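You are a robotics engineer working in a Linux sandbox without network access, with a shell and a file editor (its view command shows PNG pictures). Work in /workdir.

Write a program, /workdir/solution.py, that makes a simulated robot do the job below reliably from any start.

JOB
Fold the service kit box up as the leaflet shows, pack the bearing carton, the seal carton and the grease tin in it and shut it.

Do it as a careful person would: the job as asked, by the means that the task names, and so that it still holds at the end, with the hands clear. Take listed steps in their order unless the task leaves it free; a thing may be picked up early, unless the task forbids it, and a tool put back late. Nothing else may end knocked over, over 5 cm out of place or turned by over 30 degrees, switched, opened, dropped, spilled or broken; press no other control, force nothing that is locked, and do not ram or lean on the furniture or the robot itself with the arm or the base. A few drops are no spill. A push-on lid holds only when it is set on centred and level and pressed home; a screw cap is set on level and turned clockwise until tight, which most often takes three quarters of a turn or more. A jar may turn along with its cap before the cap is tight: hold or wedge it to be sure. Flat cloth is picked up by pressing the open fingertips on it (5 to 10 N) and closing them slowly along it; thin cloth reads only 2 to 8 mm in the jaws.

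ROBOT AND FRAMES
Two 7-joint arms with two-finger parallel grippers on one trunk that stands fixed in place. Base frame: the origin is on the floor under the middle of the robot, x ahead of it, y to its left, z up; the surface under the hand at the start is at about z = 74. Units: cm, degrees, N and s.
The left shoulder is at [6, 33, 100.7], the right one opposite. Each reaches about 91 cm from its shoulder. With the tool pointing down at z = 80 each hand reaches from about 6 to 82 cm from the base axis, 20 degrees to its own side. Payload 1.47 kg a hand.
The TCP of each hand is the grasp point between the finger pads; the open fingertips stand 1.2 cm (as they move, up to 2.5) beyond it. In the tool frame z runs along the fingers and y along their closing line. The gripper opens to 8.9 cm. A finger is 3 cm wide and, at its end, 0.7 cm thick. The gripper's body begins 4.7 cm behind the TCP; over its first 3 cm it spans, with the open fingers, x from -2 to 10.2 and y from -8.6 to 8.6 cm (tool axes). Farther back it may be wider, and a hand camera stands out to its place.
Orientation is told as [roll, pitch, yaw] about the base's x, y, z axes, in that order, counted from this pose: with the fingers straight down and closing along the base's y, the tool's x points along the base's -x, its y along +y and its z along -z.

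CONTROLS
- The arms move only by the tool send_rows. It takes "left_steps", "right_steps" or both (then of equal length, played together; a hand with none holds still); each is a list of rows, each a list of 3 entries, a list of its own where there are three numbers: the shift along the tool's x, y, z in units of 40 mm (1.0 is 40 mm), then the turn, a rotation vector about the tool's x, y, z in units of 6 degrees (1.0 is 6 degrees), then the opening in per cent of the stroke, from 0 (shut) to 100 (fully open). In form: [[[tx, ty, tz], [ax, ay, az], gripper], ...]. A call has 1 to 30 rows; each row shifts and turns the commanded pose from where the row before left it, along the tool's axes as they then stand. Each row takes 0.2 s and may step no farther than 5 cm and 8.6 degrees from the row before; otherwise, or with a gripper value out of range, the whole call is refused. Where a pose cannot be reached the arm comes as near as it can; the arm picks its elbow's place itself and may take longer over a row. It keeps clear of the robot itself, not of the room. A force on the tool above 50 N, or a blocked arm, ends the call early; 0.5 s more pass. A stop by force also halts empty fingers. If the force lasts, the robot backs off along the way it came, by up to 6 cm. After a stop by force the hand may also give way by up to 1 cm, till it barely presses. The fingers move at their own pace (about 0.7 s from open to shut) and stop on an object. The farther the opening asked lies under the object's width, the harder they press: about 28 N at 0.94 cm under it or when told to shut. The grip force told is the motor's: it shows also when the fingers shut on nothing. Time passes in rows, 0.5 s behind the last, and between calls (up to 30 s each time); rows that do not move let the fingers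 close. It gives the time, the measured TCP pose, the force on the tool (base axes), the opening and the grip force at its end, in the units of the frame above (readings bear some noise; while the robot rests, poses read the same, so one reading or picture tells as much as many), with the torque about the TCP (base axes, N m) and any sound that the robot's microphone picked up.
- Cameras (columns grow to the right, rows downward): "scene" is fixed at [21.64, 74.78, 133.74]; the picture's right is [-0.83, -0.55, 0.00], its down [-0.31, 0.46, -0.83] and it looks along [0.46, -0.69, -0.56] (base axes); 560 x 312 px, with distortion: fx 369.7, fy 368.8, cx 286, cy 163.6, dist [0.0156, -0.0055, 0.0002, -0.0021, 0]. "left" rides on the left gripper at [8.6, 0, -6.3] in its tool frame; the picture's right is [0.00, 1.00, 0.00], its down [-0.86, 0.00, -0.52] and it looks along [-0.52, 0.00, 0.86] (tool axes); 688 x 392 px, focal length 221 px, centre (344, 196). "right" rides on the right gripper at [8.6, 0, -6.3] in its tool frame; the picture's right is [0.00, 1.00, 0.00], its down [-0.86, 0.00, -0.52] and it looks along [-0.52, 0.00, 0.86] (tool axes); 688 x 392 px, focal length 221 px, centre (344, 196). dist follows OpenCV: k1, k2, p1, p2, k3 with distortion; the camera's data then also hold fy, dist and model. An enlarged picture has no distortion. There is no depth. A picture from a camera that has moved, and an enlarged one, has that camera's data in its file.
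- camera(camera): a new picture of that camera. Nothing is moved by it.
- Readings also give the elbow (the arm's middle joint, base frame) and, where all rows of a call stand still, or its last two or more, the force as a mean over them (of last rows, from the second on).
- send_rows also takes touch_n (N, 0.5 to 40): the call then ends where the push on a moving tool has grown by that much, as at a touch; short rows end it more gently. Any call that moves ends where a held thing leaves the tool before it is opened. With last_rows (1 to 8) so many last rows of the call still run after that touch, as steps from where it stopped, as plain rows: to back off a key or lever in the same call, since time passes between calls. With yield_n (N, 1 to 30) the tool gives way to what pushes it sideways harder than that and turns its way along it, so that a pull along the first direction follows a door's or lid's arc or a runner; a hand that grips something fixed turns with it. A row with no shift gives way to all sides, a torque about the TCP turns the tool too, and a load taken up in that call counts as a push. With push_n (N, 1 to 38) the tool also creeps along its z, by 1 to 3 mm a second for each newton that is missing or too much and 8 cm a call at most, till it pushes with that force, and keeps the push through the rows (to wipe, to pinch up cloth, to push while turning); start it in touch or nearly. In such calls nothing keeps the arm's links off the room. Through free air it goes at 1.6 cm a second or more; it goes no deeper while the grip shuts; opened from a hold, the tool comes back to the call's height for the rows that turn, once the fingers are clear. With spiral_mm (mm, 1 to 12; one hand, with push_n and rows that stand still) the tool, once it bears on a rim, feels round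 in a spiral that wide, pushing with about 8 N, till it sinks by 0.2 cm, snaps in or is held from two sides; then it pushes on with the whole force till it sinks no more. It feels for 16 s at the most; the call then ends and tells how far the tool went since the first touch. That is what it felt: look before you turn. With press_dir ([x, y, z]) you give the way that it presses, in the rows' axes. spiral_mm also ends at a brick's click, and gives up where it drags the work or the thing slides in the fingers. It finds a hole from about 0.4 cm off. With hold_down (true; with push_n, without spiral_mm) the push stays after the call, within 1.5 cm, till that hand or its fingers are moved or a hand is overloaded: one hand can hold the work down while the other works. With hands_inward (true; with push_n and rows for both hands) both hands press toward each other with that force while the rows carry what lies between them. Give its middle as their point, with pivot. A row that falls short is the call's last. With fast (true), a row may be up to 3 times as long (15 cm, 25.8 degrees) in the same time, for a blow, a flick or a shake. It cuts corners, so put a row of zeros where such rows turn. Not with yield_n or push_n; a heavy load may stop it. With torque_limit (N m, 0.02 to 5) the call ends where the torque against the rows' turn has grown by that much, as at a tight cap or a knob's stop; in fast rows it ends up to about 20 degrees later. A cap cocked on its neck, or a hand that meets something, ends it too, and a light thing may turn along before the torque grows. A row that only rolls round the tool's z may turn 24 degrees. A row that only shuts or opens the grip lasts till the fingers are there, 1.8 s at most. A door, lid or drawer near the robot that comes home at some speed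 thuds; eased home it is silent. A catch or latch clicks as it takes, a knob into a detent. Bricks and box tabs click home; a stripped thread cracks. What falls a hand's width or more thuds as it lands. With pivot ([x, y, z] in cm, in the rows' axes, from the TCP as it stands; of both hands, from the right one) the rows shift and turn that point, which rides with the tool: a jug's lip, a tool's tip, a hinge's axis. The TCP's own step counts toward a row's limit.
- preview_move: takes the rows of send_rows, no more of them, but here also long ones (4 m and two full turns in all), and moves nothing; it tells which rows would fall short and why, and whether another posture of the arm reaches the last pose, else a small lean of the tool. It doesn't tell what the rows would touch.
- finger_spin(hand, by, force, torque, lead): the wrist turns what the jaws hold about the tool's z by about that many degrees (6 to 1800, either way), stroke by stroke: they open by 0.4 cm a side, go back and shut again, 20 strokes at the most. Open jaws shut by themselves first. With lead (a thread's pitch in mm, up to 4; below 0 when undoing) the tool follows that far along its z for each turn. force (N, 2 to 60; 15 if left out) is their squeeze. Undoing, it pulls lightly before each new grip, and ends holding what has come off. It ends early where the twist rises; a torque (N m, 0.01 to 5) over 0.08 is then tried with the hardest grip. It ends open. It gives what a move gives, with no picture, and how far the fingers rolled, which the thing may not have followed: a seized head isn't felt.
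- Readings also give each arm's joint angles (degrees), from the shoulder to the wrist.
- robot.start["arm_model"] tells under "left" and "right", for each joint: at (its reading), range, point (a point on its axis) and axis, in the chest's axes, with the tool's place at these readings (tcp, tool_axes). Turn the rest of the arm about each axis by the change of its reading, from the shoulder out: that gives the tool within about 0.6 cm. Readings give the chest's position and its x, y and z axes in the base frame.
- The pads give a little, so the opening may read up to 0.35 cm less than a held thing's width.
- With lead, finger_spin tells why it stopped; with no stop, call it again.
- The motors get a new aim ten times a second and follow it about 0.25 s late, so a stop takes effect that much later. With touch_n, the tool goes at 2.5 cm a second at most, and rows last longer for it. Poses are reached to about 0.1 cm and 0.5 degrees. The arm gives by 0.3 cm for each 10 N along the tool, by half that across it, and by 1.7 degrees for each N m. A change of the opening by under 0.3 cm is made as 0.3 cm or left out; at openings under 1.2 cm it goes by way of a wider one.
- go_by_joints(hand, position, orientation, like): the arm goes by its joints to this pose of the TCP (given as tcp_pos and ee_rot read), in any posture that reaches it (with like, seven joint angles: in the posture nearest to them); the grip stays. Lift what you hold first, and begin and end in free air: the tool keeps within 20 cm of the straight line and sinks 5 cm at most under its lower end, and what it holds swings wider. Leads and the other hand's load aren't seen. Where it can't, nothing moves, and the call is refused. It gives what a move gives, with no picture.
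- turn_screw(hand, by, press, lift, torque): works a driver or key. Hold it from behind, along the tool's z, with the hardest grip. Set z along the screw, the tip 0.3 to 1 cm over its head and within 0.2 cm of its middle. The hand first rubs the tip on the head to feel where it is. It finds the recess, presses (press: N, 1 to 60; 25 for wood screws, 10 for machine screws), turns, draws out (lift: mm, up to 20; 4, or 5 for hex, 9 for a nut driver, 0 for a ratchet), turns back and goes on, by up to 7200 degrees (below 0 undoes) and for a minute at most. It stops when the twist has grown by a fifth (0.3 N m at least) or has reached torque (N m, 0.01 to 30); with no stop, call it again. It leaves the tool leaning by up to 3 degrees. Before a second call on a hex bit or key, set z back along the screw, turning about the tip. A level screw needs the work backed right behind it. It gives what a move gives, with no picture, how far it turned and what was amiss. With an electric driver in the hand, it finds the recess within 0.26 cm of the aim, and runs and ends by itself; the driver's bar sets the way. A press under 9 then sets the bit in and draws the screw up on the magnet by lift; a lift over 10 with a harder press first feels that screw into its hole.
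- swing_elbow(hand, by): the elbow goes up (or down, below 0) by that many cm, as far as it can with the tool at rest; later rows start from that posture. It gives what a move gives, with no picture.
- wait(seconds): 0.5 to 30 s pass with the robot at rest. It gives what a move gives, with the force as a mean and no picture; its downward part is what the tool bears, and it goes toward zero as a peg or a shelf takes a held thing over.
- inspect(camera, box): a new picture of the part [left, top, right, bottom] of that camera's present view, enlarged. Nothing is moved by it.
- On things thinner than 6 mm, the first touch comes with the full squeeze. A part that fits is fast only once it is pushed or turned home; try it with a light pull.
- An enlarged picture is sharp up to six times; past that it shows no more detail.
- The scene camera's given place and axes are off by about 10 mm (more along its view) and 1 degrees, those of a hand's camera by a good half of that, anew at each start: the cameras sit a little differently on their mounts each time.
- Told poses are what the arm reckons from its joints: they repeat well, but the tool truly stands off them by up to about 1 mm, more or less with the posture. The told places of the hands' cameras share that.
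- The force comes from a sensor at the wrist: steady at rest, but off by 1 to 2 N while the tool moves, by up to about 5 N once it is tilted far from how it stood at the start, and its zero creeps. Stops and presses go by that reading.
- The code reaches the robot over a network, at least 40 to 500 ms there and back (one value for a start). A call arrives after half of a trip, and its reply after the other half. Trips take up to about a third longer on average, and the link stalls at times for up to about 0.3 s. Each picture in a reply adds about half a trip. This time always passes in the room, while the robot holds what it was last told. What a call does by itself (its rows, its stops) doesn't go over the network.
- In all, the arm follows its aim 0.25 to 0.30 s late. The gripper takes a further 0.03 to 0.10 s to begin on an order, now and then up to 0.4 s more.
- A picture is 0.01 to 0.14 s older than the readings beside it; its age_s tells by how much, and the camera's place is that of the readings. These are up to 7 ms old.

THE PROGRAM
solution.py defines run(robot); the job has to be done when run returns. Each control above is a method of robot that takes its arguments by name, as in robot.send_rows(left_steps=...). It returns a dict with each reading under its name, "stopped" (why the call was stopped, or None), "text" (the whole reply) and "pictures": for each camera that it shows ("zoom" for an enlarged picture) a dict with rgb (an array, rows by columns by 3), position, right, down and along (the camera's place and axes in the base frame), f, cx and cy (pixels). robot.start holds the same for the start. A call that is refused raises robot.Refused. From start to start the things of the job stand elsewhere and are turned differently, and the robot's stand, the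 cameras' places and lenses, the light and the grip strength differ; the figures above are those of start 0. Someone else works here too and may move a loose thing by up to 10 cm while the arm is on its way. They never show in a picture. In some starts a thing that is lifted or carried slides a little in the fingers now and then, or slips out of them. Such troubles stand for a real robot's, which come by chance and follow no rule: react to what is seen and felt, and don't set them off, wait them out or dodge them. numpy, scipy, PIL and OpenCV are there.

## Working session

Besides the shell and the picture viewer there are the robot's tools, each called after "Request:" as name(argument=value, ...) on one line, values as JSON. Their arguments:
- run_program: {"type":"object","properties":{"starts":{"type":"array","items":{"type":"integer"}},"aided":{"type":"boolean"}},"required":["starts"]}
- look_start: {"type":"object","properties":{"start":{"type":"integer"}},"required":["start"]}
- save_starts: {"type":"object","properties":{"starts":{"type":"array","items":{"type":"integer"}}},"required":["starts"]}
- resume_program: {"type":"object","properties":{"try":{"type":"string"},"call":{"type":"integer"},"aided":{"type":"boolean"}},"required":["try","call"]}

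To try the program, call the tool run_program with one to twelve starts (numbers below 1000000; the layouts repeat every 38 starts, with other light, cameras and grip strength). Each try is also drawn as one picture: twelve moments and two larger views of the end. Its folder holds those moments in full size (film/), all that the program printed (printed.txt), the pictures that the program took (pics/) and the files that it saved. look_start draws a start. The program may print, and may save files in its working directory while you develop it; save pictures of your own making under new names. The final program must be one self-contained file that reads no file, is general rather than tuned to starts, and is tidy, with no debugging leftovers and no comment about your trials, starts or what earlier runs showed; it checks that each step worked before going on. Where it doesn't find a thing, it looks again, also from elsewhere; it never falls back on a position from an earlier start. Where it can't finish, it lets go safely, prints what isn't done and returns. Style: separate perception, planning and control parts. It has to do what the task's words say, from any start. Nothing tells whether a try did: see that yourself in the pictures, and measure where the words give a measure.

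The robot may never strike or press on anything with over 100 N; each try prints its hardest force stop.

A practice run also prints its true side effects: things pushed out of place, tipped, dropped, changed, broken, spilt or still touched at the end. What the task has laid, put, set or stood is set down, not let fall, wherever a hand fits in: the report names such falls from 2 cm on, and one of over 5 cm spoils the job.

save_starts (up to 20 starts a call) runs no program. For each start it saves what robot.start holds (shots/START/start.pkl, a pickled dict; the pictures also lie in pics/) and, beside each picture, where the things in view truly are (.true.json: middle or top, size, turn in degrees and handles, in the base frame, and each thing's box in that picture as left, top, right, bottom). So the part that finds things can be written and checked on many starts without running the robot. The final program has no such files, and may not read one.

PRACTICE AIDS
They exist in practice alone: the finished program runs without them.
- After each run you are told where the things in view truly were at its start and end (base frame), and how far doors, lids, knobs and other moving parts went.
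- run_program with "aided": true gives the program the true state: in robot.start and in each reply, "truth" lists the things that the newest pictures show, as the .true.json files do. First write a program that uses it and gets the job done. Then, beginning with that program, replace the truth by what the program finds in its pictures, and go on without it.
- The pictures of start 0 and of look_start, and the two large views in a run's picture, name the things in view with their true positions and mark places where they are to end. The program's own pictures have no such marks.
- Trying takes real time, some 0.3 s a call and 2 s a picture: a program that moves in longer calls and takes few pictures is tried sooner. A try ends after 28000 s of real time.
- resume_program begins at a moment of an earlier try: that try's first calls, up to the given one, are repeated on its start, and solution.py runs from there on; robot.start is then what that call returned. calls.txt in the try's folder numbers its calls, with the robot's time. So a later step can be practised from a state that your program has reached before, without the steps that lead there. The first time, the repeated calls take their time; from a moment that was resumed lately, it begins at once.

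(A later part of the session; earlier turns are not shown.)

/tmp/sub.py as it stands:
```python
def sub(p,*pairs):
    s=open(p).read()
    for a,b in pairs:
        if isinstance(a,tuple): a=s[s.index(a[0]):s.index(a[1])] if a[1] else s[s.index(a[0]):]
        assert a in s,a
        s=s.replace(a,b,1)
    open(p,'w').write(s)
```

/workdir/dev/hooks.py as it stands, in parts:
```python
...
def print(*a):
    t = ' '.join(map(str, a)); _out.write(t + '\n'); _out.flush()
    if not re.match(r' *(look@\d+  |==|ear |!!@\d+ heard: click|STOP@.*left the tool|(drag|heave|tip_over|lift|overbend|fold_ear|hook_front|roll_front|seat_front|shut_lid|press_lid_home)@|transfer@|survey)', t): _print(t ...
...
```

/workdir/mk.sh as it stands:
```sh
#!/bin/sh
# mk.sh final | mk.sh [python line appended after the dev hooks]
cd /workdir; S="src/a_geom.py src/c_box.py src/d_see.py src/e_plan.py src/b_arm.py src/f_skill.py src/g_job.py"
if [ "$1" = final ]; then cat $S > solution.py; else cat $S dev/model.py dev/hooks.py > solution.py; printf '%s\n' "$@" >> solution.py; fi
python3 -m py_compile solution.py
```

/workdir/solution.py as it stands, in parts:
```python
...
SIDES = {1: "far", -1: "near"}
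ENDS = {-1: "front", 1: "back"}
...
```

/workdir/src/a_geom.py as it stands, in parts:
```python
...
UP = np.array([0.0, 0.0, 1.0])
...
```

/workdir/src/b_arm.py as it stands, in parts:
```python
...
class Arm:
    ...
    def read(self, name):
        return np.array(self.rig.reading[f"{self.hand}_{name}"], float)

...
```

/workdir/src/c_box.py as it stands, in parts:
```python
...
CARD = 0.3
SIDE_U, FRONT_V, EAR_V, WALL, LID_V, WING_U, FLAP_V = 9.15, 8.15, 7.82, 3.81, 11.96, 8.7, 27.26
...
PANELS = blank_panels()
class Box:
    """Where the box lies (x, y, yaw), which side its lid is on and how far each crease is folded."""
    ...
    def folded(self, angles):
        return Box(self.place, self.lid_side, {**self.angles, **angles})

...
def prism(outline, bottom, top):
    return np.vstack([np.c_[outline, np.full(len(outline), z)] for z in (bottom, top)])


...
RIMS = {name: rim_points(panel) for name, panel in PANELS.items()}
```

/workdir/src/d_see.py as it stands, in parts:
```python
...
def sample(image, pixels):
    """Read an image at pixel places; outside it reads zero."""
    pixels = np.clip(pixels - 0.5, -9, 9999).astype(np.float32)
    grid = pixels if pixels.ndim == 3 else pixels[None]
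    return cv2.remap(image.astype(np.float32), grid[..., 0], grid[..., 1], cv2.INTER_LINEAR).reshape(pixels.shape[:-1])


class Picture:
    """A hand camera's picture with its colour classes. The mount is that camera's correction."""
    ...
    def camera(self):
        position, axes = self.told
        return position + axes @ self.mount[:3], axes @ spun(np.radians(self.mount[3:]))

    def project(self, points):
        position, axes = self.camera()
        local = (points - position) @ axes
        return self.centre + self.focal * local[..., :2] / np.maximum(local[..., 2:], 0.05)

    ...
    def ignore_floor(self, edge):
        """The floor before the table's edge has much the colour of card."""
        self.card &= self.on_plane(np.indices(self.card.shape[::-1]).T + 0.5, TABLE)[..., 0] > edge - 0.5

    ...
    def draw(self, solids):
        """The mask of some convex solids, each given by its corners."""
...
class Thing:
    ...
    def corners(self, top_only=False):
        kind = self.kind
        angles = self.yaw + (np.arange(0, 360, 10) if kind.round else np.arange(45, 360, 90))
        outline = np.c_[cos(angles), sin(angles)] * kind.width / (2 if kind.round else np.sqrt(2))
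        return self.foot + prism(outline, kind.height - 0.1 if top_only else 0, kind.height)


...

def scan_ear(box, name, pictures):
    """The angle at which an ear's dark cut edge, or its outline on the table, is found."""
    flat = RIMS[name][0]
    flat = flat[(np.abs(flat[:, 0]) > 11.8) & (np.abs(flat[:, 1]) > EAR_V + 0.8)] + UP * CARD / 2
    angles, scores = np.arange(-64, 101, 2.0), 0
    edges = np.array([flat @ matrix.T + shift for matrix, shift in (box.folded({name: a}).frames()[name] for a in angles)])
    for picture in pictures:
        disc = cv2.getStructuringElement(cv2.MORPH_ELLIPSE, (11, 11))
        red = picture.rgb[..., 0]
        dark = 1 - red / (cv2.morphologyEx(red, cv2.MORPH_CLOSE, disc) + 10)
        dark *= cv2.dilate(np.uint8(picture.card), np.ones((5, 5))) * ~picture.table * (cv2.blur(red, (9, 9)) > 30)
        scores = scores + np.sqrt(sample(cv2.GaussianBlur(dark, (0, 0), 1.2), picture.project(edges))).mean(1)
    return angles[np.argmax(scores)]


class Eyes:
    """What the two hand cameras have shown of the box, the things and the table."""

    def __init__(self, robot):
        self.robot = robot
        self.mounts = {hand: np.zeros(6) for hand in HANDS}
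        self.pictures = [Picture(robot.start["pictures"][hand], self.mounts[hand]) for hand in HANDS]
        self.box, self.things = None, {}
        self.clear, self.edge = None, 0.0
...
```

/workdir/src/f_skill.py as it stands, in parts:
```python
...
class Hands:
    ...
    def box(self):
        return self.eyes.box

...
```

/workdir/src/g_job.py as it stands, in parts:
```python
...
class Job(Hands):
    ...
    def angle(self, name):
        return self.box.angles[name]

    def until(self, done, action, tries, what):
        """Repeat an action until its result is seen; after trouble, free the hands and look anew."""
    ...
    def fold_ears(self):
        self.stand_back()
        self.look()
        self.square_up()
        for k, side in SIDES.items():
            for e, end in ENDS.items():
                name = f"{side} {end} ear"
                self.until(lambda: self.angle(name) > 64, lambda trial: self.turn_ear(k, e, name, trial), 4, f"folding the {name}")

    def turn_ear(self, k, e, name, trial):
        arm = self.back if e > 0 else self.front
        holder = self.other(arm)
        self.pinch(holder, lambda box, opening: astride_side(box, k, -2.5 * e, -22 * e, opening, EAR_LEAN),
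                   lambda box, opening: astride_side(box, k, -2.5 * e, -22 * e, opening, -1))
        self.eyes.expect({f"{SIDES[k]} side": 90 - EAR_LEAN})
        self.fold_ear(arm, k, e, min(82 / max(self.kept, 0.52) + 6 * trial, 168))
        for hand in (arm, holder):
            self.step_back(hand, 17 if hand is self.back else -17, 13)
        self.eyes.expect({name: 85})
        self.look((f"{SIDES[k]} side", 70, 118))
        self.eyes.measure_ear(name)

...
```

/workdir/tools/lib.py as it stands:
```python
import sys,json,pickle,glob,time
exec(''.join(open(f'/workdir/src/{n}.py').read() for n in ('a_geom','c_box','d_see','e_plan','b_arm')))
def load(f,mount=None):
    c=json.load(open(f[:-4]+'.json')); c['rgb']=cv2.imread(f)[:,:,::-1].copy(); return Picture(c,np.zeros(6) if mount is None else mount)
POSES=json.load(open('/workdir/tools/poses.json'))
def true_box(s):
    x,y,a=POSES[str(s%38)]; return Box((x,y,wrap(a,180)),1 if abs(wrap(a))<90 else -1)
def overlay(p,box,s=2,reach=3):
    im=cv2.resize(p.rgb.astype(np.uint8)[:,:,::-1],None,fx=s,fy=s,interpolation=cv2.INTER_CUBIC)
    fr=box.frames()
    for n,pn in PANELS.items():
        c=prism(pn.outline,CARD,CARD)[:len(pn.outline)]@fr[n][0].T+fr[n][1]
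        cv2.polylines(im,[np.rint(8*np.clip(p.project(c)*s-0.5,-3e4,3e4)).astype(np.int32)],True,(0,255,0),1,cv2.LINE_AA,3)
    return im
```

```bash
cd /workdir && cat /tmp/sub.py; cat > /tmp/e1.py <<'E'
exec(open('/tmp/sub.py').read())
sub('/workdir/src/d_see.py',(("def scan_ear(","class Eyes:"),'''def scan_ear(box, name, pictures):
    """The angle at which an ear best explains card over the table, a shaded face and a dark cut edge."""
    flat = RIMS[name][0]
    rim = flat[(np.abs(flat[:, 0]) > 11.8) & (np.abs(flat[:, 1]) > EAR_V + 0.8)] + UP * CARD / 2
    angles, scores = np.arange(-64, 101, 4.0), 0
    frames = [box.folded({name: angle}).frames()[name] for angle in angles]
    solids = [prism(PANELS[name].outline, 0, CARD) @ matrix.T + shift for matrix, shift in frames]
    edges = np.array([rim @ matrix.T + shift for matrix, shift in frames])
    for picture in pictures:
        red, _, blue = cv2.split(picture.rgb)
        free = picture.draw(corners for other, corners in box.corners().items() if other != name) == 0
        shade = np.clip(0.75 - red / np.median(red[picture.card]), -0.45, 0.35) * (red > 1.25 * blue + 3)
        evidence = free * (np.float32(picture.card) - picture.table) + shade
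        pixel = np.linalg.norm(solids[-1].mean(0) - picture.camera()[0]) / picture.focal
        disc = cv2.getStructuringElement(cv2.MORPH_ELLIPSE, (11, 11))
        dark = 1 - red / (cv2.morphologyEx(red, cv2.MORPH_CLOSE, disc) + 10)
        dark *= cv2.dilate(np.uint8(picture.card), np.ones((5, 5))) * ~picture.table * (cv2.blur(red, (9, 9)) > 30)
        scores += 5 * np.sqrt(sample(cv2.GaussianBlur(dark, (0, 0), 1.2), picture.project(edges))).mean(1)
        scores += pixel ** 2 * np.array([evidence[picture.draw([solid]) > 0].sum() for solid in solids])
    return angles[np.argmax(scores)]


'''))
E
python3 /tmp/e1.py; sed -n '/^def scan_ear/,/^class Eyes/p' src/d_see.py | tail -8
cat > /tmp/t24.py <<'E'
exec(open('/workdir/tools/lib.py').read())
D=pickle.load(open('/tmp/ears.pkl','rb')); r=[]
for run,n,name,place,ls,ang,ta,pics in D:
    P=[Picture(*p) for p in pics]
    for p in P: p.ignore_floor(25)
    b=Box(place,ls,ang)
    for k in [k for k in PANELS if 'ear' in k.split() and k.split()[1]==name.split()[1]]: r.append((scan_ear(b,k,P),ta[k],run,n,k))
e=np.array([a[0]-a[1] for a in r]); print(len(e),'rms',np.sqrt(np.mean(e**2)).round(1),[(int(a[0]),round(a[1]),a[2],a[3],a[4]) for a in r if abs(a[0]-a[1])>12], min(a[0] for a in r if a[1]>0))
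E
python3 /tmp/t24.py
```

```text
def sub(p,*pairs):
    s=open(p).read()
    for a,b in pairs:
        if isinstance(a,tuple): a=s[s.index(a[0]):s.index(a[1])] if a[1] else s[s.index(a[0]):]
        assert a in s,a
        s=s.replace(a,b,1)
    open(p,'w').write(s)
        dark = 1 - red / (cv2.morphologyEx(red, cv2.MORPH_CLOSE, disc) + 10)
        dark *= cv2.dilate(np.uint8(picture.card), np.ones((5, 5))) * ~picture.table * (cv2.blur(red, (9, 9)) > 30)
        scores += 5 * np.sqrt(sample(cv2.GaussianBlur(dark, (0, 0), 1.2), picture.project(edges))).mean(1)
        scores += pixel ** 2 * np.array([evidence[picture.draw([solid]) > 0].sum() for solid in solids])
    return angles[np.argmax(scores)]


class Eyes:
190 rms 4.5 [(100, 87, '062_start23', 343, 'near back ear'), (100, 86, '063_start16', 318, 'far back ear'), (100, 86, '063_start16', 318, 'near back ear'), (92, 80, '063_start24', 202, 'far back ear'), (96, 82, '063_start30', 188, 'far back ear'), (92, 79, '063_start30', 220, 'near back ear'), (100, 85, '063_start9', 233, 'far front ear'), (100, 82, '064_start18', 241, 'far back ear'), (96, 82, '064_start30', 222, 'near back ear')] 72.0
```

```bash
cd /workdir && cat > /tmp/e2.py <<'E'
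exec(open('/tmp/sub.py').read())
sub('/workdir/src/g_job.py',(("        for k, side in SIDES.items():\n            for e, end in ENDS.items():","    def turn_ear("),'''        for k, e in product(SIDES, ENDS):
            self.tuck_ear(k, e, f"{SIDES[k]} {ENDS[e]} ear")

    def tuck_ear(self, k, e, name):
        """Fold an ear in. One that only points inward after three sweeps is left for its wall to push home."""
        sweeps = []

        def sweep(trial):
            self.turn_ear(k, e, name, trial)
            sweeps.append(trial)

        self.until(lambda: self.angle(name) > (64 if len(sweeps) < 3 else 24), sweep, 5, f"folding the {name}")

'''))
E
python3 /tmp/e2.py && ./mk.sh && cp solution.py dev/sol_065.py && cat /tmp/slips.py
```

```text
import glob,re,sys
for d in sorted(glob.glob('/workdir/runs/'+sys.argv[1]+'_*')):
    dev=open(d+'/dev.txt').read(); log=open(d+'/log.txt').read()
    E={int(e.split()[0]):e for e in re.split(r'\n(?=\d)',log)}; out=''
    for n,k in re.findall(r'transfer@(\d+) (\w)',dev):
        n=int(n); out+=' '+k
        for m in range(n-6,n):
            e=E.get(m,'')
            if 'held thing' in e:
                h='l' if "('left'" in e.split('\n')[0] else 'r'
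                P=lambda e:re.search(h+r' p=(\[.*?\])',e).group(1)
                out+=f"<{re.search(r'row \d+',e).group(0)} {P(E[m-1])} {P(e)}>"
    print(d[14:],out)
```

Request:
run_program(starts=[2,3,5,6,8,11,12,13,14,17,20,7], aided=true)

```text
start 2: the program ran to its end; ended at 1262 s after 673 calls; force stops 0; side effects: none; picture: runs/065_start2/film.png
truly, at the start (base frame, cm): service kit box middle [63.9, -2.2, 74.1], turned 22.0 degrees; bearing carton middle [56.1, -35.2, 74.8], turned -24.0 degrees; service kit box inside top [63.8, -2.1, 74.3], turned 22.0 degrees; seal carton middle [64.2, -29.0, 74.8], turned 71.0 degrees; grease tin middle [58.2, 38.0, 74.9], turned 140.0 degrees; service kit box left lid wing middle [46.9, 12.3, 74.1], turned to 0.0 degrees (shut 90.0, open 0.0); service kit box lid flap middle [52.9, 24.3, 74.1], turned to 0.0 degrees (shut 90.0, open 0.0); service kit box lid middle [56.4, 15.9, 74.1], turned to 0.0 degrees (shut 90.0, open 0.0); service kit box left back ear middle [49.9, 2.8, 74.1], turned to 0.0 degrees (shut 90.0, open 0.0); service kit box back wall middle [60.0, 7.1, 74.1], turned to -0.0 degrees (shut 90.0, open 0.0); service kit box right lid wing middle [65.7, 20.0, 74.1], turned to 0.0 degrees (shut 90.0, open 0.0); service kit box left side middle [53.7, -6.5, 74.1], turned to 0.0 degrees (shut 90.0, open 0.0); service kit box left front ear middle [57.6, -15.9, 74.1], turned to 0.0 degrees (shut 90.0, open 0.0); service kit box right back ear middle [70.3, 11.2, 74.1], turned to 0.0 degrees (shut 90.0, open 0.0); service kit box right side middle [74.1, 2.0, 74.1], turned to 0.0 degrees (shut 90.0, open 0.0); service kit box front wall middle [67.7, -11.6, 74.1],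 turned to -0.0 degrees (shut 90.0, open 0.0)
truly, at the end (base frame, cm): service kit box inside top [57.5, -5.2, 74.3], turned 0.0 degrees; service kit box wall top middle [57.5, -13.2, 77.9], turned to 91.7 degrees (shut 90.0, open 0.0); service kit box front wall middle [57.5, -13.5, 76.1], turned to 89.2 degrees (shut 90.0, open 0.0); service kit box inner wall middle [57.5, -12.8, 76.1], turned to 87.3 degrees (shut 90.0, open 0.0); service kit box lid middle [57.5, -4.7, 77.6], turned to 94.6 degrees (shut 90.0, open 0.0); service kit box left side middle [48.3, -5.3, 76.1], turned to 89.6 degrees (shut 90.0, open 0.0); service kit box right side middle [66.6, -5.4, 76.1], turned to 89.4 degrees (shut 90.0, open 0.0); service kit box back wall middle [57.5, 2.9, 76.1], turned to 87.9 degrees (shut 90.0, open 0.0); leaflet middle [90.6, 18.1, 87.3], turned -93.0 degrees
truly, parts that move: service kit box left lid wing turns from 90 (shut) to 0 (open) degrees: 0 at the start, -0.1 to 172 on the way, 101.3 at the end; service kit box lid flap turns from 90 (shut) to 0 (open) degrees: 0 at the start, -0.1 to 101.4 on the way, 85 at the end; service kit box lid turns from 90 (shut) to 0 (open) degrees: 0 at the start, -1.1 to 94.6 on the way, 94.6 at the end; service kit box left back ear turns from 90 (shut) to 0 (open) degrees: 0 at the start, -78.9 to 157.4 on the way, 89.3 at the end; service kit box back wall turns from 90 (shut) to 0 (open) degrees: -0 at the start, -1.3 to 90.7 on the way, 87.9 at the end; service kit box right lid wing turns from 90 (shut) to 0 (open) degrees: 0 at the start, -0.1 to 172 on the way, 100 at the end; service kit box left side turns from 90 (shut) to 0 (open) degrees: 0 at the start, 0 to 160.7 on the way, 89.6 at the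 end; service kit box left front ear turns from 90 (shut) to 0 (open) degrees: 0 at the start, -78.9 to 157.4 on the way, 89.5 at the end
   REFUSED go_by_joints right it found no way there; nothing moved
   !!@117 right hand out of reach, approached as far as the arm can: row 1 (row 1: the arm is stretched; short by 1.9 cm and 0.0 degrees)
   !!@118 right hand out of reach, approached as far as the arm can: row 1 (row 1: the arm is stretched; short by 1.1 cm and 0.0 degrees)
   REFUSED go_by_joints right it found no way there; nothing moved
  look@232 BAD (216, 82) [ 0.07  0.17 -0.18]
The box is folded, packed and shut.
end fS=89 nS=90 fFE=90 nFE=90 fBE=89 nBE=89 FW=89 WT=92 IW=87 BW=88 LID=95 fW=100 nW=101 FL=85 cpu 51

start 3: the program ran to its end; ended at 1206 s after 641 calls; force stops 1, the hardest at 50 N; side effects: none; picture: runs/065_start3/film.png
truly, at the start (base frame, cm): service kit box middle [65.4, -19.8, 74.1], turned 1.0 degrees; bearing carton middle [45.9, -44.0, 74.8], turned 171.0 degrees; service kit box inside top [65.4, -19.6, 74.3], turned 1.0 degrees; seal carton middle [53.8, -41.2, 74.8], turned -75.0 degrees; grease tin middle [56.9, 16.1, 74.9], turned 59.0 degrees; service kit box left lid wing middle [54.9, -0.1, 74.1], turned to 0.0 degrees (shut 90.0, open 0.0); service kit box left back ear middle [54.2, -10.0, 74.1], turned to 0.0 degrees (shut 90.0, open 0.0); service kit box left front ear middle [54.6, -30.2, 74.1], turned to 0.0 degrees (shut 90.0, open 0.0); service kit box lid middle [65.1, -0.2, 74.1], turned to 0.0 degrees (shut 90.0, open 0.0); service kit box left side middle [54.3, -20.0, 74.1], turned to 0.0 degrees (shut 90.0, open 0.0); service kit box back wall middle [65.2, -9.7, 74.1],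 turned to -0.0 degrees (shut 90.0, open 0.0); service kit box lid flap middle [64.9, 8.9, 74.1], turned to 0.0 degrees (shut 90.0, open 0.0); service kit box inner wall middle [65.7, -34.3, 74.1], turned to 0.0 degrees (shut 90.0, open 0.0); service kit box wall top middle [65.6, -32.1, 74.1], turned to 0.0 degrees (shut 90.0, open 0.0); service kit box front wall middle [65.6, -29.9, 74.1], turned to -0.0 degrees (shut 90.0, open 0.0); service kit box right lid wing middle [75.2, 0.3, 74.1], turned to 0.0 degrees (shut 90.0, open 0.0)
truly, at the end (base frame, cm): service kit box inside top [55.7, -4.6, 74.3], turned 0.0 degrees; service kit box wall top middle [55.8, -12.6, 77.9], turned to 92.3 degrees (shut 90.0, open 0.0); service kit box front wall middle [55.8, -12.9, 76.1], turned to 89.2 degrees (shut 90.0, open 0.0); service kit box inner wall middle [55.8, -12.2, 76.1], turned to 86.7 degrees (shut 90.0, open 0.0); service kit box lid middle [55.7, -4.1, 77.6], turned to 94.6 degrees (shut 90.0, open 0.0); service kit box left side middle [46.6, -4.8, 76.1], turned to 89.4 degrees (shut 90.0, open 0.0); service kit box right side middle [64.9, -4.7, 76.1], turned to 90.1 degrees (shut 90.0, open 0.0); service kit box back wall middle [55.7, 3.5, 76.1], turned to 87.9 degrees (shut 90.0, open 0.0); leaflet middle [96.2, -19.3, 87.3], turned -104.0 degrees
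truly, parts that move: service kit box left lid wing turns from 90 (shut) to 0 (open) degrees: 0 at the start, -0.1 to 172 on the way, 100.9 at the end; service kit box left back ear turns from 90 (shut) to 0 (open) degrees: 0 at the start, -78.9 to 156.7 on the way, 89.3 at the end; service kit box left front ear turns from 90 (shut) to 0 (open) degrees: 0 at the start, -78.9 to 156.9 on the way, 89.5 at the end; service kit box lid turns from 90 (shut) to 0 (open) degrees: 0 at the start, -1 to 94.6 on the way, 94.6 at the end; service kit box left side turns from 90 (shut) to 0 (open) degrees: 0 at the start, -0.1 to 160.6 on the way, 89.4 at the end; service kit box back wall turns from 90 (shut) to 0 (open) degrees: -0 at the start, -1 to 90.7 on the way, 87.9 at the end; service kit box lid flap turns from 90 (shut) to 0 (open) degrees: 0 at the start, -0.1 to 98.8 on the way, 85 at the end; service kit box inner wall turns from 90 (shut) to 0 (open) degrees: 0 at the start, -1.5 to 109 on the way, 86.7 at the end
   STOP@410 stopped in row 17 (left hand): the force on the tool passed its limit at 50 N (the readings are from after the
The box is folded, packed and shut.
end fS=90 nS=89 fFE=90 nFE=90 fBE=89 nBE=89 FW=89 WT=92 IW=87 BW=88 LID=95 fW=101 nW=101 FL=85 cpu 54

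start 5: the program ran to its end; ended at 1437 s after 662 calls; force stops 1, the hardest at 50 N; side effects: none; picture: runs/065_start5/film.png
truly, at the start (base frame, cm): service kit box middle [53.4, -17.4, 74.1], turned 11.0 degrees; bearing carton middle [73.8, -18.8, 74.8], turned 169.0 degrees; service kit box inside top [53.4, -17.2, 74.3], turned 11.0 degrees; seal carton middle [46.8, -46.6, 74.8], turned -31.0 degrees; grease tin middle [61.0, 26.1, 74.9], turned 27.0 degrees; service kit box left front ear middle [44.5, -29.5, 74.1], turned to 0.0 degrees (shut 90.0, open 0.0); service kit box left lid wing middle [39.6, 0.2, 74.1], turned to 0.0 degrees (shut 90.0, open 0.0); service kit box left side middle [42.5, -19.5, 74.1], turned to 0.0 degrees (shut 90.0, open 0.0); service kit box inner wall middle [56.2, -31.6, 74.1], turned to 0.0 degrees (shut 90.0, open 0.0); service kit box wall top middle [55.7, -29.5, 74.1], turned to 0.0 degrees (shut 90.0, open 0.0); service kit box front wall middle [55.3, -27.3, 74.1], turned to -0.0 degrees (shut 90.0, open 0.0); service kit box lid middle [49.6, 1.9, 74.1], turned to 0.0 degrees (shut 90.0, open 0.0); service kit box lid flap middle [47.9, 10.8, 74.1], turned to 0.0 degrees (shut 90.0, open 0.0); service kit box left back ear middle [40.6, -9.7, 74.1], turned to 0.0 degrees (shut 90.0, open 0.0); service kit box back wall middle [51.5, -7.5, 74.1], turned to -0.0 degrees (shut 90.0, open 0.0); service kit box right lid wing middle [59.5, 4.1, 74.1], turned to 0.0 degrees (shut 90.0, open 0.0)
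truly, at the end (base frame, cm): service kit box inside top [53.5, -5.7, 74.3], turned -1.0 degrees; service kit box wall top middle [53.3, -13.8, 77.9], turned to 93.7 degrees (shut 90.0, open 0.0); service kit box front wall middle [53.3, -14.1, 76.1], turned to 89.2 degrees (shut 90.0, open 0.0); service kit box inner wall middle [53.3, -13.4, 76.0], turned to 85.2 degrees (shut 90.0, open 0.0); service kit box lid middle [53.5, -5.2, 77.6], turned to 95.5 degrees (shut 90.0, open 0.0); service kit box right side middle [62.6, -6.1, 76.1], turned to 90.1 degrees (shut 90.0, open 0.0); service kit box left side middle [44.3, -5.8, 76.1], turned to 89.6 degrees (shut 90.0, open 0.0); service kit box back wall middle [53.6, 2.4, 76.1], turned to 86.9 degrees (shut 90.0, open 0.0); leaflet middle [90.8, -16.1, 87.3], turned -90.0 degrees
truly, parts that move: service kit box left front ear turns from 90 (shut) to 0 (open) degrees: 0 at the start, -78.8 to 157.6 on the way, 89.5 at the end; service kit box left lid wing turns from 90 (shut) to 0 (open) degrees: 0 at the start, -0.1 to 172 on the way, 101.8 at the end; service kit box left side turns from 90 (shut) to 0 (open) degrees: 0 at the start, 0 to 160.5 on the way, 89.6 at the end; service kit box inner wall turns from 90 (shut) to 0 (open) degrees: 0 at the start, 0 to 105.3 on the way, 85.2 at the end; service kit box wall top turns from 90 (shut) to 0 (open) degrees: 0 at the start, 0 to 98 on the way, 93.7 at the end; service kit box front wall turns from 90 (shut) to 0 (open) degrees: -0 at the start, -0 to 90.7 on the way, 89.2 at the end; service kit box lid turns from 90 (shut) to 0 (open) degrees: 0 at the start, -1.1 to 95.6 on the way, 95.5 at the end; service kit box lid flap turns from 90 (shut) to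 0 (open) degrees: 0 at the start, -0.1 to 96.7 on the way, 83.8 at the end
  look@207 BAD (189, 108) [-0.08  0.08 -0.58]
   STOP@349 stopped in row 3 (left hand): the force on the tool passed its limit at 50 N (the readings are from after the 
  look@368 BAD (127, 54) [ 0.    0.12 -0.13]
  look@369 BAD (126, 56) [ 0.    0.12 -0.13]
The box is folded, packed and shut.
end fS=90 nS=90 fFE=90 nFE=90 fBE=89 nBE=89 FW=89 WT=94 IW=85 BW=87 LID=96 fW=100 nW=102 FL=84 cpu 55

start 6: the program ran to its end; ended at 1190 s after 614 calls; force stops 0; side effects: none; picture: runs/065_start6/film.png
truly, at the start (base frame, cm): service kit box middle [61.8, -0.9, 74.1], turned 173.0 degrees; bearing carton middle [70.1, -46.4, 74.8], turned -78.0 degrees; service kit box inside top [61.7, -1.0, 74.3], turned 173.0 degrees; seal carton middle [41.8, -37.9, 74.8], turned 120.0 degrees; grease tin middle [69.9, 29.2, 74.9], turned -166.0 degrees; service kit box right front ear middle [52.0, 10.6, 74.1], turned to 0.0 degrees (shut 90.0, open 0.0); service kit box right side middle [50.8, 0.5, 74.1], turned to 0.0 degrees (shut 90.0, open 0.0); service kit box front wall middle [63.0, 9.1, 74.1], turned to -0.0 degrees (shut 90.0, open 0.0); service kit box wall top middle [63.3, 11.4, 74.1], turned to 0.0 degrees (shut 90.0, open 0.0); service kit box inner wall middle [63.5, 13.5, 74.1], turned to 0.0 degrees (shut 90.0, open 0.0); service kit box right lid wing middle [49.3, -19.4, 74.1], turned to 0.0 degrees (shut 90.0, open 0.0); service kit box right back ear middle [49.6, -9.4, 74.1], turned to 0.0 degrees (shut 90.0, open 0.0); service kit box lid flap middle [58.3, -29.4, 74.1], turned to 0.0 degrees (shut 90.0, open 0.0); service kit box lid middle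 [59.4, -20.3, 74.1], turned to 0.0 degrees (shut 90.0, open 0.0); service kit box back wall middle [60.5, -10.9, 74.1], turned to -0.0 degrees (shut 90.0, open 0.0); service kit box left front ear middle [74.0, 7.9, 74.1], turned to 0.0 degrees (shut 90.0, open 0.0)
truly, at the end (base frame, cm): service kit box inside top [52.9, 5.3, 74.3], turned 178.0 degrees; service kit box wall top middle [53.3, 13.3, 77.9], turned to 92.0 degrees (shut 90.0, open 0.0); service kit box front wall middle [53.3, 13.7, 76.1], turned to 89.2 degrees (shut 90.0, open 0.0); service kit box inner wall middle [53.2, 12.9, 76.1], turned to 87.0 degrees (shut 90.0, open 0.0); service kit box lid middle [52.9, 4.9, 77.6], turned to 94.3 degrees (shut 90.0, open 0.0); service kit box right side middle [43.8, 5.9, 76.1], turned to 89.3 degrees (shut 90.0, open 0.0); service kit box left side middle [62.1, 5.1, 76.1], turned to 89.6 degrees (shut 90.0, open 0.0); service kit box back wall middle [52.6, -2.7, 76.1], turned to 88.2 degrees (shut 90.0, open 0.0); leaflet middle [88.3, -1.1, 87.3], turned -100.0 degrees
truly, parts that move: service kit box right front ear turns from 90 (shut) to 0 (open) degrees: 0 at the start, -78.9 to 160 on the way, 89.5 at the end; service kit box right side turns from 90 (shut) to 0 (open) degrees: 0 at the start, -0.1 to 160.7 on the way, 89.3 at the end; service kit box front wall turns from 90 (shut) to 0 (open) degrees: -0 at the start, -0 to 90.7 on the way, 89.2 at the end; service kit box wall top turns from 90 (shut) to 0 (open) degrees: 0 at the start, 0 to 98.2 on the way, 92 at the end; service kit box inner wall turns from 90 (shut) to 0 (open) degrees: 0 at the start, -1.2 to 108.4 on the way, 87 at the end; service kit box right lid wing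 turns from 90 (shut) to 0 (open) degrees: 0 at the start, -0.1 to 172 on the way, 101.4 at the end; service kit box right back ear turns from 90 (shut) to 0 (open) degrees: 0 at the start, -78.9 to 157.3 on the way, 89.4 at the end; service kit box lid flap turns from 90 (shut) to 0 (open) degrees: 0 at the start, -0.1 to 97.8 on the way, 85.4 at the end
The box is folded, packed and shut.
end fS=90 nS=89 fFE=90 nFE=90 fBE=89 nBE=89 FW=89 WT=92 IW=87 BW=89 LID=94 fW=100 nW=101 FL=85 cpu 47

start 8: the program ran to its end; ended at 1277 s after 699 calls; force stops 0; side effects: none; picture: runs/065_start8/film.png
truly, at the start (base frame, cm): service kit box middle [66.6, -0.2, 74.1], turned 7.0 degrees; bearing carton middle [62.8, -33.6, 74.8], turned -179.0 degrees; service kit box inside top [66.5, 0.0, 74.3], turned 7.0 degrees; seal carton middle [48.1, -2.3, 74.8], turned -153.0 degrees; grease tin middle [60.0, 35.4, 74.9], turned 43.0 degrees; service kit box left front ear middle [56.8, -11.7, 74.1], turned to 0.0 degrees (shut 90.0, open 0.0); service kit box inner wall middle [68.3, -14.6, 74.1], turned to 0.0 degrees (shut 90.0, open 0.0); service kit box wall top middle [68.1, -12.4, 74.1], turned to 0.0 degrees (shut 90.0, open 0.0); service kit box front wall middle [67.8, -10.2, 74.1], turned to -0.0 degrees (shut 90.0, open 0.0); service kit box left side middle [55.6, -1.6, 74.1], turned to 0.0 degrees (shut 90.0, open 0.0); service kit box left lid wing middle [54.1, 18.3, 74.1], turned to 0.0 degrees (shut 90.0, open 0.0); service kit box left back ear middle [54.4, 8.4, 74.1], turned to 0.0 degrees (shut 90.0, open 0.0); service kit box right front ear middle [78.8, -9.0, 74.1], turned to 0.0 degrees (shut 90.0, open 0.0); service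 kit box lid middle [64.2, 19.3, 74.1], turned to 0.0 degrees (shut 90.0, open 0.0); service kit box lid flap middle [63.0, 28.3, 74.1], turned to 0.0 degrees (shut 90.0, open 0.0); service kit box back wall middle [65.3, 9.8, 74.1], turned to -0.0 degrees (shut 90.0, open 0.0)
truly, at the end (base frame, cm): service kit box inside top [57.0, -6.9, 74.3], turned 0.0 degrees; service kit box wall top middle [57.0, -15.0, 78.0], turned to 90.3 degrees (shut 90.0, open 0.0); service kit box front wall middle [57.0, -15.3, 76.1], turned to 89.2 degrees (shut 90.0, open 0.0); service kit box inner wall middle [57.0, -14.6, 76.1], turned to 88.7 degrees (shut 90.0, open 0.0); service kit box lid middle [57.0, -6.5, 77.6], turned to 93.6 degrees (shut 90.0, open 0.0); service kit box left lid wing middle [48.6, -6.7, 76.2], turned to 100.7 degrees (shut 90.0, open 0.0); service kit box left side middle [47.9, -7.1, 76.1], turned to 89.3 degrees (shut 90.0, open 0.0); service kit box right side middle [66.2, -7.1, 76.1], turned to 89.3 degrees (shut 90.0, open 0.0); service kit box back wall middle [57.0, 1.1, 76.1], turned to 88.8 degrees (shut 90.0, open 0.0)
truly, parts that move: service kit box left front ear turns from 90 (shut) to 0 (open) degrees: 0 at the start, -78.9 to 158.7 on the way, 89.5 at the end; service kit box inner wall turns from 90 (shut) to 0 (open) degrees: 0 at the start, -1.5 to 108.7 on the way, 88.7 at the end; service kit box wall top turns from 90 (shut) to 0 (open) degrees: 0 at the start, 0 to 98.3 on the way, 90.3 at the end; service kit box front wall turns from 90 (shut) to 0 (open) degrees: -0 at the start, -0 to 90.7 on the way, 89.2 at the end; service kit box left side turns from 90 (shut) to 0 (open) degrees: 0 at the start, -0.1 to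 160.6 on the way, 89.3 at the end; service kit box left lid wing turns from 90 (shut) to 0 (open) degrees: 0 at the start, -0.1 to 172 on the way, 100.7 at the end; service kit box left back ear turns from 90 (shut) to 0 (open) degrees: 0 at the start, -78.9 to 159.5 on the way, 89.4 at the end; service kit box right front ear turns from 90 (shut) to 0 (open) degrees: 0 at the start, -78.9 to 158.4 on the way, 89.5 at the end
  look@307 BAD (78, 34) [-0.08  0.18  0.17] FW=39/34 WT=0/36
  look@555 BAD (126, 60) [-0.14 -0.01  0.01]
  look@556 BAD (131, 55) [-0.14 -0.01  0.01]
The box is folded, packed and shut.
end fS=89 nS=89 fFE=90 nFE=90 fBE=89 nBE=89 FW=89 WT=90 IW=89 BW=89 LID=94 fW=101 nW=101 FL=86 cpu 58

start 11: the program ran to its end; ended at 1235 s after 668 calls; force stops 0; side effects: none; picture: runs/065_start11/film.png
truly, at the start (base frame, cm): service kit box middle [58.2, -14.4, 74.1], turned 15.0 degrees; bearing carton middle [77.1, -42.3, 74.8], turned 68.0 degrees; service kit box inside top [58.2, -14.2, 74.3], turned 15.0 degrees; seal carton middle [52.8, -41.4, 74.8], turned 41.0 degrees; grease tin middle [58.1, 26.1, 74.9], turned 114.0 degrees; service kit box left lid wing middle [43.4, 2.3, 74.1], turned to 0.0 degrees (shut 90.0, open 0.0); service kit box left front ear middle [50.1, -27.0, 74.1], turned to 0.0 degrees (shut 90.0, open 0.0); service kit box lid middle [53.3, 4.6, 74.1], turned to 0.0 degrees (shut 90.0, open 0.0); service kit box left back ear middle [45.0, -7.5, 74.1], turned to 0.0 degrees (shut 90.0, open 0.0); service kit box back wall middle [55.7, -4.6, 74.1], turned to -0.0 degrees (shut 90.0, open 0.0); service kit box lid flap middle [51.0, 13.4, 74.1], turned to 0.0 degrees (shut 90.0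, open 0.0); service kit box inner wall middle [61.9, -28.4, 74.1], turned to 0.0 degrees (shut 90.0, open 0.0); service kit box wall top middle [61.4, -26.3, 74.1], turned to 0.0 degrees (shut 90.0, open 0.0); service kit box front wall middle [60.8, -24.1, 74.1], turned to -0.0 degrees (shut 90.0, open 0.0); service kit box right lid wing middle [63.0, 7.4, 74.1], turned to 0.0 degrees (shut 90.0, open 0.0); service kit box left side middle [47.5, -17.2, 74.1], turned to 0.0 degrees (shut 90.0, open 0.0)
truly, at the end (base frame, cm): service kit box middle [53.5, -5.5, 74.1], turned -1.0 degrees; service kit box inside top [53.5, -5.3, 74.3], turned -1.0 degrees; service kit box wall top middle [53.3, -13.3, 77.9], turned to 92.3 degrees (shut 90.0, open 0.0); service kit box front wall middle [53.3, -13.7, 76.1], turned to 89.2 degrees (shut 90.0, open 0.0); service kit box inner wall middle [53.3, -13.0, 76.1], turned to 86.7 degrees (shut 90.0, open 0.0); service kit box lid middle [53.5, -4.9, 77.6], turned to 93.6 degrees (shut 90.0, open 0.0); service kit box right side middle [62.6, -5.6, 76.1], turned to 89.3 degrees (shut 90.0, open 0.0); service kit box left side middle [44.3, -5.4, 76.1], turned to 89.3 degrees (shut 90.0, open 0.0); service kit box back wall middle [53.6, 2.7, 76.1], turned to 88.8 degrees (shut 90.0, open 0.0); leaflet middle [86.4, -8.8, 87.3], turned -97.0 degrees
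truly, parts that move: service kit box left lid wing turns from 90 (shut) to 0 (open) degrees: 0 at the start, -0.1 to 172 on the way, 101.1 at the end; service kit box left front ear turns from 90 (shut) to 0 (open) degrees: 0 at the start, -78.9 to 158 on the way, 89.5 at the end; service kit box lid turns from 90 (shut) to 0 (open) degrees: 0 at the start, -1.1 to 93.6 on the way, 93.6 at the end; service kit box left back ear turns from 90 (shut) to 0 (open) degrees: 0 at the start, -78.9 to 158.4 on the way, 89.4 at the end; service kit box back wall turns from 90 (shut) to 0 (open) degrees: -0 at the start, -1 to 90.7 on the way, 88.8 at the end; service kit box lid flap turns from 90 (shut) to 0 (open) degrees: 0 at the start, -0.1 to 98.2 on the way, 86.2 at the end; service kit box inner wall turns from 90 (shut) to 0 (open) degrees: 0 at the start, -1.3 to 108.6 on the way, 86.7 at the end; service kit box wall top turns from 90 (shut) to 0 (open) degrees: 0 at the start, 0 to 98.2 on the way, 92.3 at the end
The box is folded, packed and shut.
end fS=89 nS=89 fFE=90 nFE=90 fBE=89 nBE=89 FW=89 WT=92 IW=87 BW=89 LID=94 fW=101 nW=101 FL=86 cpu 52

start 12: the program ran to its end; ended at 1142 s after 594 calls; force stops 0; side effects: none; picture: runs/065_start12/film.png
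truly, at the start (base frame, cm): service kit box middle [57.6, -11.1, 74.1], turned 1.0 degrees; bearing carton middle [56.0, -36.1, 74.8], turned -64.0 degrees; service kit box inside top [57.6, -10.9, 74.3], turned 1.0 degrees; seal carton middle [41.7, -34.8, 74.8], turned 13.0 degrees; grease tin middle [67.4, 34.2, 74.9], turned -62.0 degrees; service kit box left lid wing middle [47.1, 8.6, 74.1], turned to 0.0 degrees (shut 90.0, open 0.0); service kit box left back ear middle [46.4, -1.3, 74.1], turned to 0.0 degrees (shut 90.0, open 0.0); service kit box lid middle [57.3, 8.5, 74.1], turned to 0.0 degrees (shut 90.0, open 0.0); service kit box back wall middle [57.4, -1.0, 74.1], turned to -0.0 degrees (shut 90.0, open 0.0); service kit box left side middle [46.6, -11.3, 74.1], turned to 0.0 degrees (shut 90.0, open 0.0); service kit box lid flap middle [57.1, 17.6, 74.1], turned to 0.0 degrees (shut 90.0, open 0.0); service kit box right lid wing middle [67.4, 9.0, 74.1], turned to 0.0 degrees (shut 90.0, open 0.0); service kit box right back ear middle [68.5, -0.9, 74.1], turned to 0.0 degrees (shut 90.0, open 0.0); service kit box left front ear middle [46.8, -21.5, 74.1], turned to 0.0 degrees (shut 90.0, open 0.0); service kit box right side middle [68.7, -10.9, 74.1], turned to 0.0 degrees (shut 90.0, open 0.0); service kit box front wall middle [57.8, -21.2, 74.1], turned to -0.0 degrees (shut 90.0, open 0.0)
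truly, at the end (base frame, cm): service kit box inside top [53.3, -5.5, 74.3], turned 1.0 degrees; service kit box wall top middle [53.4, -13.6, 77.9], turned to 90.9 degrees (shut 90.0, open 0.0); service kit box front wall middle [53.4, -13.9, 76.1], turned to 89.2 degrees (shut 90.0, open 0.0); service kit box inner wall middle [53.3, -13.2, 76.1], turned to 88.1 degrees (shut 90.0, open 0.0); service kit box lid middle [53.2, -5.1, 77.6], turned to 94.5 degrees (shut 90.0, open 0.0); service kit box left side middle [44.1, -5.8, 76.1], turned to 90.3 degrees (shut 90.0, open 0.0); service kit box right side middle [62.4, -5.6, 76.1], turned to 89.3 degrees (shut 90.0, open 0.0); service kit box back wall middle [53.2, 2.5, 76.1], turned to 87.9 degrees (shut 90.0, open 0.0); leaflet middle [90.7, -10.3, 87.3], turned -106.0 degrees
truly, parts that move: service kit box left lid wing turns from 90 (shut) to 0 (open) degrees: 0 at the start, -0.1 to 172 on the way, 101.2 at the end; service kit box left back ear turns from 90 (shut) to 0 (open) degrees: 0 at the start, -78.9 to 158.8 on the way, 89.3 at the end; service kit box lid turns from 90 (shut) to 0 (open) degrees: 0 at the start, -1.1 to 94.5 on the way, 94.5 at the end; service kit box back wall turns from 90 (shut) to 0 (open) degrees: -0 at the start, -1.6 to 90.7 on the way, 87.9 at the end; service kit box left side turns from 90 (shut) to 0 (open) degrees: 0 at the start, 0 to 160.9 on the way, 90.3 at the end; service kit box lid flap turns from 90 (shut) to 0 (open) degrees: 0 at the start, -0.1 to 99.2 on the way, 85.1 at the end; service kit box right lid wing turns from 90 (shut) to 0 (open) degrees: 0 at the start, -0.1 to 172 on the way, 100.1 at the end; service kit box right back ear turns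 from 90 (shut) to 0 (open) degrees: 0 at the start, -78.9 to 159.3 on the way, 89.3 at the end
  look@192 BAD (188, 90) [ 0.04 -0.    0.03]
The box is folded, packed and shut.
end fS=89 nS=90 fFE=90 nFE=90 fBE=89 nBE=89 FW=89 WT=91 IW=88 BW=88 LID=94 fW=100 nW=101 FL=85 cpu 47

start 13: the program ran to its end; ended at 1156 s after 642 calls; force stops 0; side effects: none; picture: runs/065_start13/film.png
truly, at the start (base frame, cm): service kit box middle [52.0, 4.1, 74.1], turned -160.0 degrees; bearing carton middle [74.5, -26.9, 74.8], turned -159.0 degrees; service kit box inside top [52.1, 3.9, 74.3], turned -160.0 degrees; seal carton middle [54.2, -39.5, 74.8], turned 130.0 degrees; grease tin middle [67.9, 38.0, 74.9], turned -82.0 degrees; service kit box left front ear middle [58.8, 17.4, 74.1], turned to 0.0 degrees (shut 90.0, open 0.0); service kit box wall top middle [47.7, 15.6, 74.1], turned to 0.0 degrees (shut 90.0, open 0.0); service kit box inner wall middle [47.0, 17.7, 74.1], turned to 0.0 degrees (shut 90.0, open 0.0); service kit box front wall middle [48.5, 13.5, 74.1], turned to -0.0 degrees (shut 90.0, open 0.0); service kit box left side middle [62.4, 7.9, 74.1], turned to 0.0 degrees (shut 90.0, open 0.0); service kit box right front ear middle [38.1, 9.7, 74.1], turned to 0.0 degrees (shut 90.0, open 0.0); service kit box right side middle [41.7, 0.2, 74.1], turned to 0.0 degrees (shut 90.0, open 0.0); service kit box left back ear middle [65.8, -1.5, 74.1], turned to 0.0 degrees (shut 90.0, open 0.0); service kit box back wall middle [55.5, -5.4, 74.1], turned to -0.0 degrees (shut 90.0, open 0.0); service kit box right lid wing middle [49.5, -18.1, 74.1], turned to 0.0 degrees (shut 90.0, open 0.0); service kit box right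 back ear middle [45.2, -9.2, 74.1], turned to 0.0 degrees (shut 90.0, open 0.0)
truly, at the end (base frame, cm): service kit box middle [53.7, 5.9, 74.1], turned -179.0 degrees; service kit box inside top [53.7, 5.8, 74.3], turned -179.0 degrees; service kit box wall top middle [53.6, 13.8, 77.9], turned to 92.5 degrees (shut 90.0, open 0.0); service kit box front wall middle [53.6, 14.1, 76.1], turned to 89.2 degrees (shut 90.0, open 0.0); service kit box inner wall middle [53.6, 13.4, 76.1], turned to 86.5 degrees (shut 90.0, open 0.0); service kit box lid flap middle [53.6, 13.0, 75.8], turned to 86.6 degrees (shut 90.0, open 0.0); service kit box lid middle [53.7, 5.4, 77.6], turned to 93.3 degrees (shut 90.0, open 0.0); service kit box right side middle [44.6, 5.8, 76.1], turned to 89.3 degrees (shut 90.0, open 0.0); service kit box left side middle [62.9, 6.0, 76.1], turned to 89.3 degrees (shut 90.0, open 0.0); service kit box back wall middle [53.8, -2.2, 76.1], turned to 89.1 degrees (shut 90.0, open 0.0); leaflet middle [84.8, 4.7, 87.3], turned -86.0 degrees
truly, parts that move: service kit box left front ear turns from 90 (shut) to 0 (open) degrees: 0 at the start, -78.9 to 155.7 on the way, 89.5 at the end; service kit box wall top turns from 90 (shut) to 0 (open) degrees: 0 at the start, 0 to 98.3 on the way, 92.5 at the end; service kit box inner wall turns from 90 (shut) to 0 (open) degrees: 0 at the start, -1.5 to 102.1 on the way, 86.5 at the end; service kit box front wall turns from 90 (shut) to 0 (open) degrees: -0 at the start, -0 to 90.7 on the way, 89.2 at the end; service kit box left side turns from 90 (shut) to 0 (open) degrees: 0 at the start, -0.1 to 160.8 on the way, 89.3 at the end; service kit box right front ear turns from 90 (shut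) to 0 (open) degrees: 0 at the start, -78.9 to 159.1 on the way, 89.5 at the end; service kit box right side turns from 90 (shut) to 0 (open) degrees: 0 at the start, 0 to 160.7 on the way, 89.3 at the end; service kit box left back ear turns from 90 (shut) to 0 (open) degrees: 0 at the start, -78.9 to 156.6 on the way, 89.4 at the end
The box is folded, packed and shut.
end fS=89 nS=89 fFE=90 nFE=90 fBE=89 nBE=89 FW=89 WT=92 IW=86 BW=89 LID=93 fW=101 nW=101 FL=87 cpu 45

start 14: the program ran to its end; ended at 1276 s after 629 calls; force stops 0; side effects: none; picture: runs/065_start14/film.png
truly, at the start (base frame, cm): service kit box middle [56.1, -0.1, 74.1], turned 174.0 degrees; bearing carton middle [50.3, -36.0, 74.8], turned -67.0 degrees; service kit box inside top [56.1, -0.3, 74.3], turned 174.0 degrees; seal carton middle [75.6, -25.8, 74.8], turned -85.0 degrees; grease tin middle [56.9, 26.2, 74.9], turned 18.0 degrees; service kit box lid flap middle [52.8, -28.7, 74.1], turned to 0.0 degrees (shut 90.0, open 0.0); service kit box right front ear middle [46.3, 11.2, 74.1], turned to 0.0 degrees (shut 90.0, open 0.0); service kit box lid middle [53.9, -19.6, 74.1], turned to 0.0 degrees (shut 90.0, open 0.0); service kit box left lid wing middle [63.9, -21.0, 74.1], turned to 0.0 degrees (shut 90.0, open 0.0); service kit box inner wall middle [57.7, 14.3, 74.1], turned to 0.0 degrees (shut 90.0, open 0.0); service kit box wall top middle [57.5, 12.1, 74.1], turned to 0.0 degrees (shut 90.0, open 0.0); service kit box right side middle [45.1, 1.1, 74.1], turned to 0.0 degrees (shut 90.0, open 0.0); service kit box front wall middle [57.2, 9.9, 74.1], turned to -0.0 degrees (shut 90.0, open 0.0); service kit box right lid wing middle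 [43.8, -18.7, 74.1], turned to 0.0 degrees (shut 90.0, open 0.0); service kit box back wall middle [55.0, -10.1, 74.1], turned to -0.0 degrees (shut 90.0, open 0.0); service kit box left back ear middle [65.9, -11.3, 74.1], turned to 0.0 degrees (shut 90.0, open 0.0)
truly, at the end (base frame, cm): service kit box inside top [53.2, 5.2, 74.3], turned 175.0 degrees; service kit box wall top middle [53.8, 13.2, 77.9], turned to 91.7 degrees (shut 90.0, open 0.0); service kit box front wall middle [53.9, 13.5, 76.1], turned to 89.2 degrees (shut 90.0, open 0.0); service kit box inner wall middle [53.8, 12.8, 76.1], turned to 87.3 degrees (shut 90.0, open 0.0); service kit box lid middle [53.2, 4.7, 77.6], turned to 94.2 degrees (shut 90.0, open 0.0); service kit box right side middle [44.1, 6.1, 76.1], turned to 89.3 degrees (shut 90.0, open 0.0); service kit box right lid wing middle [44.8, 5.6, 76.2], turned to 101.4 degrees (shut 90.0, open 0.0); service kit box left side middle [62.4, 4.6, 76.1], turned to 89.4 degrees (shut 90.0, open 0.0); service kit box back wall middle [52.6, -2.9, 76.1], turned to 88.2 degrees (shut 90.0, open 0.0); leaflet middle [86.3, 0.1, 87.3], turned -91.0 degrees
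truly, parts that move: service kit box lid flap turns from 90 (shut) to 0 (open) degrees: 0 at the start, -0.1 to 99.2 on the way, 85.5 at the end; service kit box right front ear turns from 90 (shut) to 0 (open) degrees: 0 at the start, -78.7 to 159.4 on the way, 89.5 at the end; service kit box lid turns from 90 (shut) to 0 (open) degrees: 0 at the start, -1.3 to 94.2 on the way, 94.2 at the end; service kit box left lid wing turns from 90 (shut) to 0 (open) degrees: 0 at the start, -0.1 to 172 on the way, 101.3 at the end; service kit box inner wall turns from 90 (shut) to 0 (open) degrees: 0 at the start, -1.5 to 108.6 on the way, 87.3 at the end; service kit box wall top turns from 90 (shut) to 0 (open) degrees: 0 at the start, 0 to 98.1 on the way, 91.7 at the end; service kit box right side turns from 90 (shut) to 0 (open) degrees: 0 at the start, -0.1 to 160.4 on the way, 89.3 at the end; service kit box front wall turns from 90 (shut) to 0 (open) degrees: -0 at the start, -0 to 90.7 on the way, 89.2 at the end
The box is folded, packed and shut.
end fS=89 nS=89 fFE=90 nFE=90 fBE=89 nBE=89 FW=89 WT=92 IW=87 BW=88 LID=94 fW=101 nW=101 FL=86 cpu 50

start 17: the program ran to its end; ended at 847 s after 453 calls; force stops 4, the hardest at 50 N; side effects: none; picture: runs/065_start17/film.png
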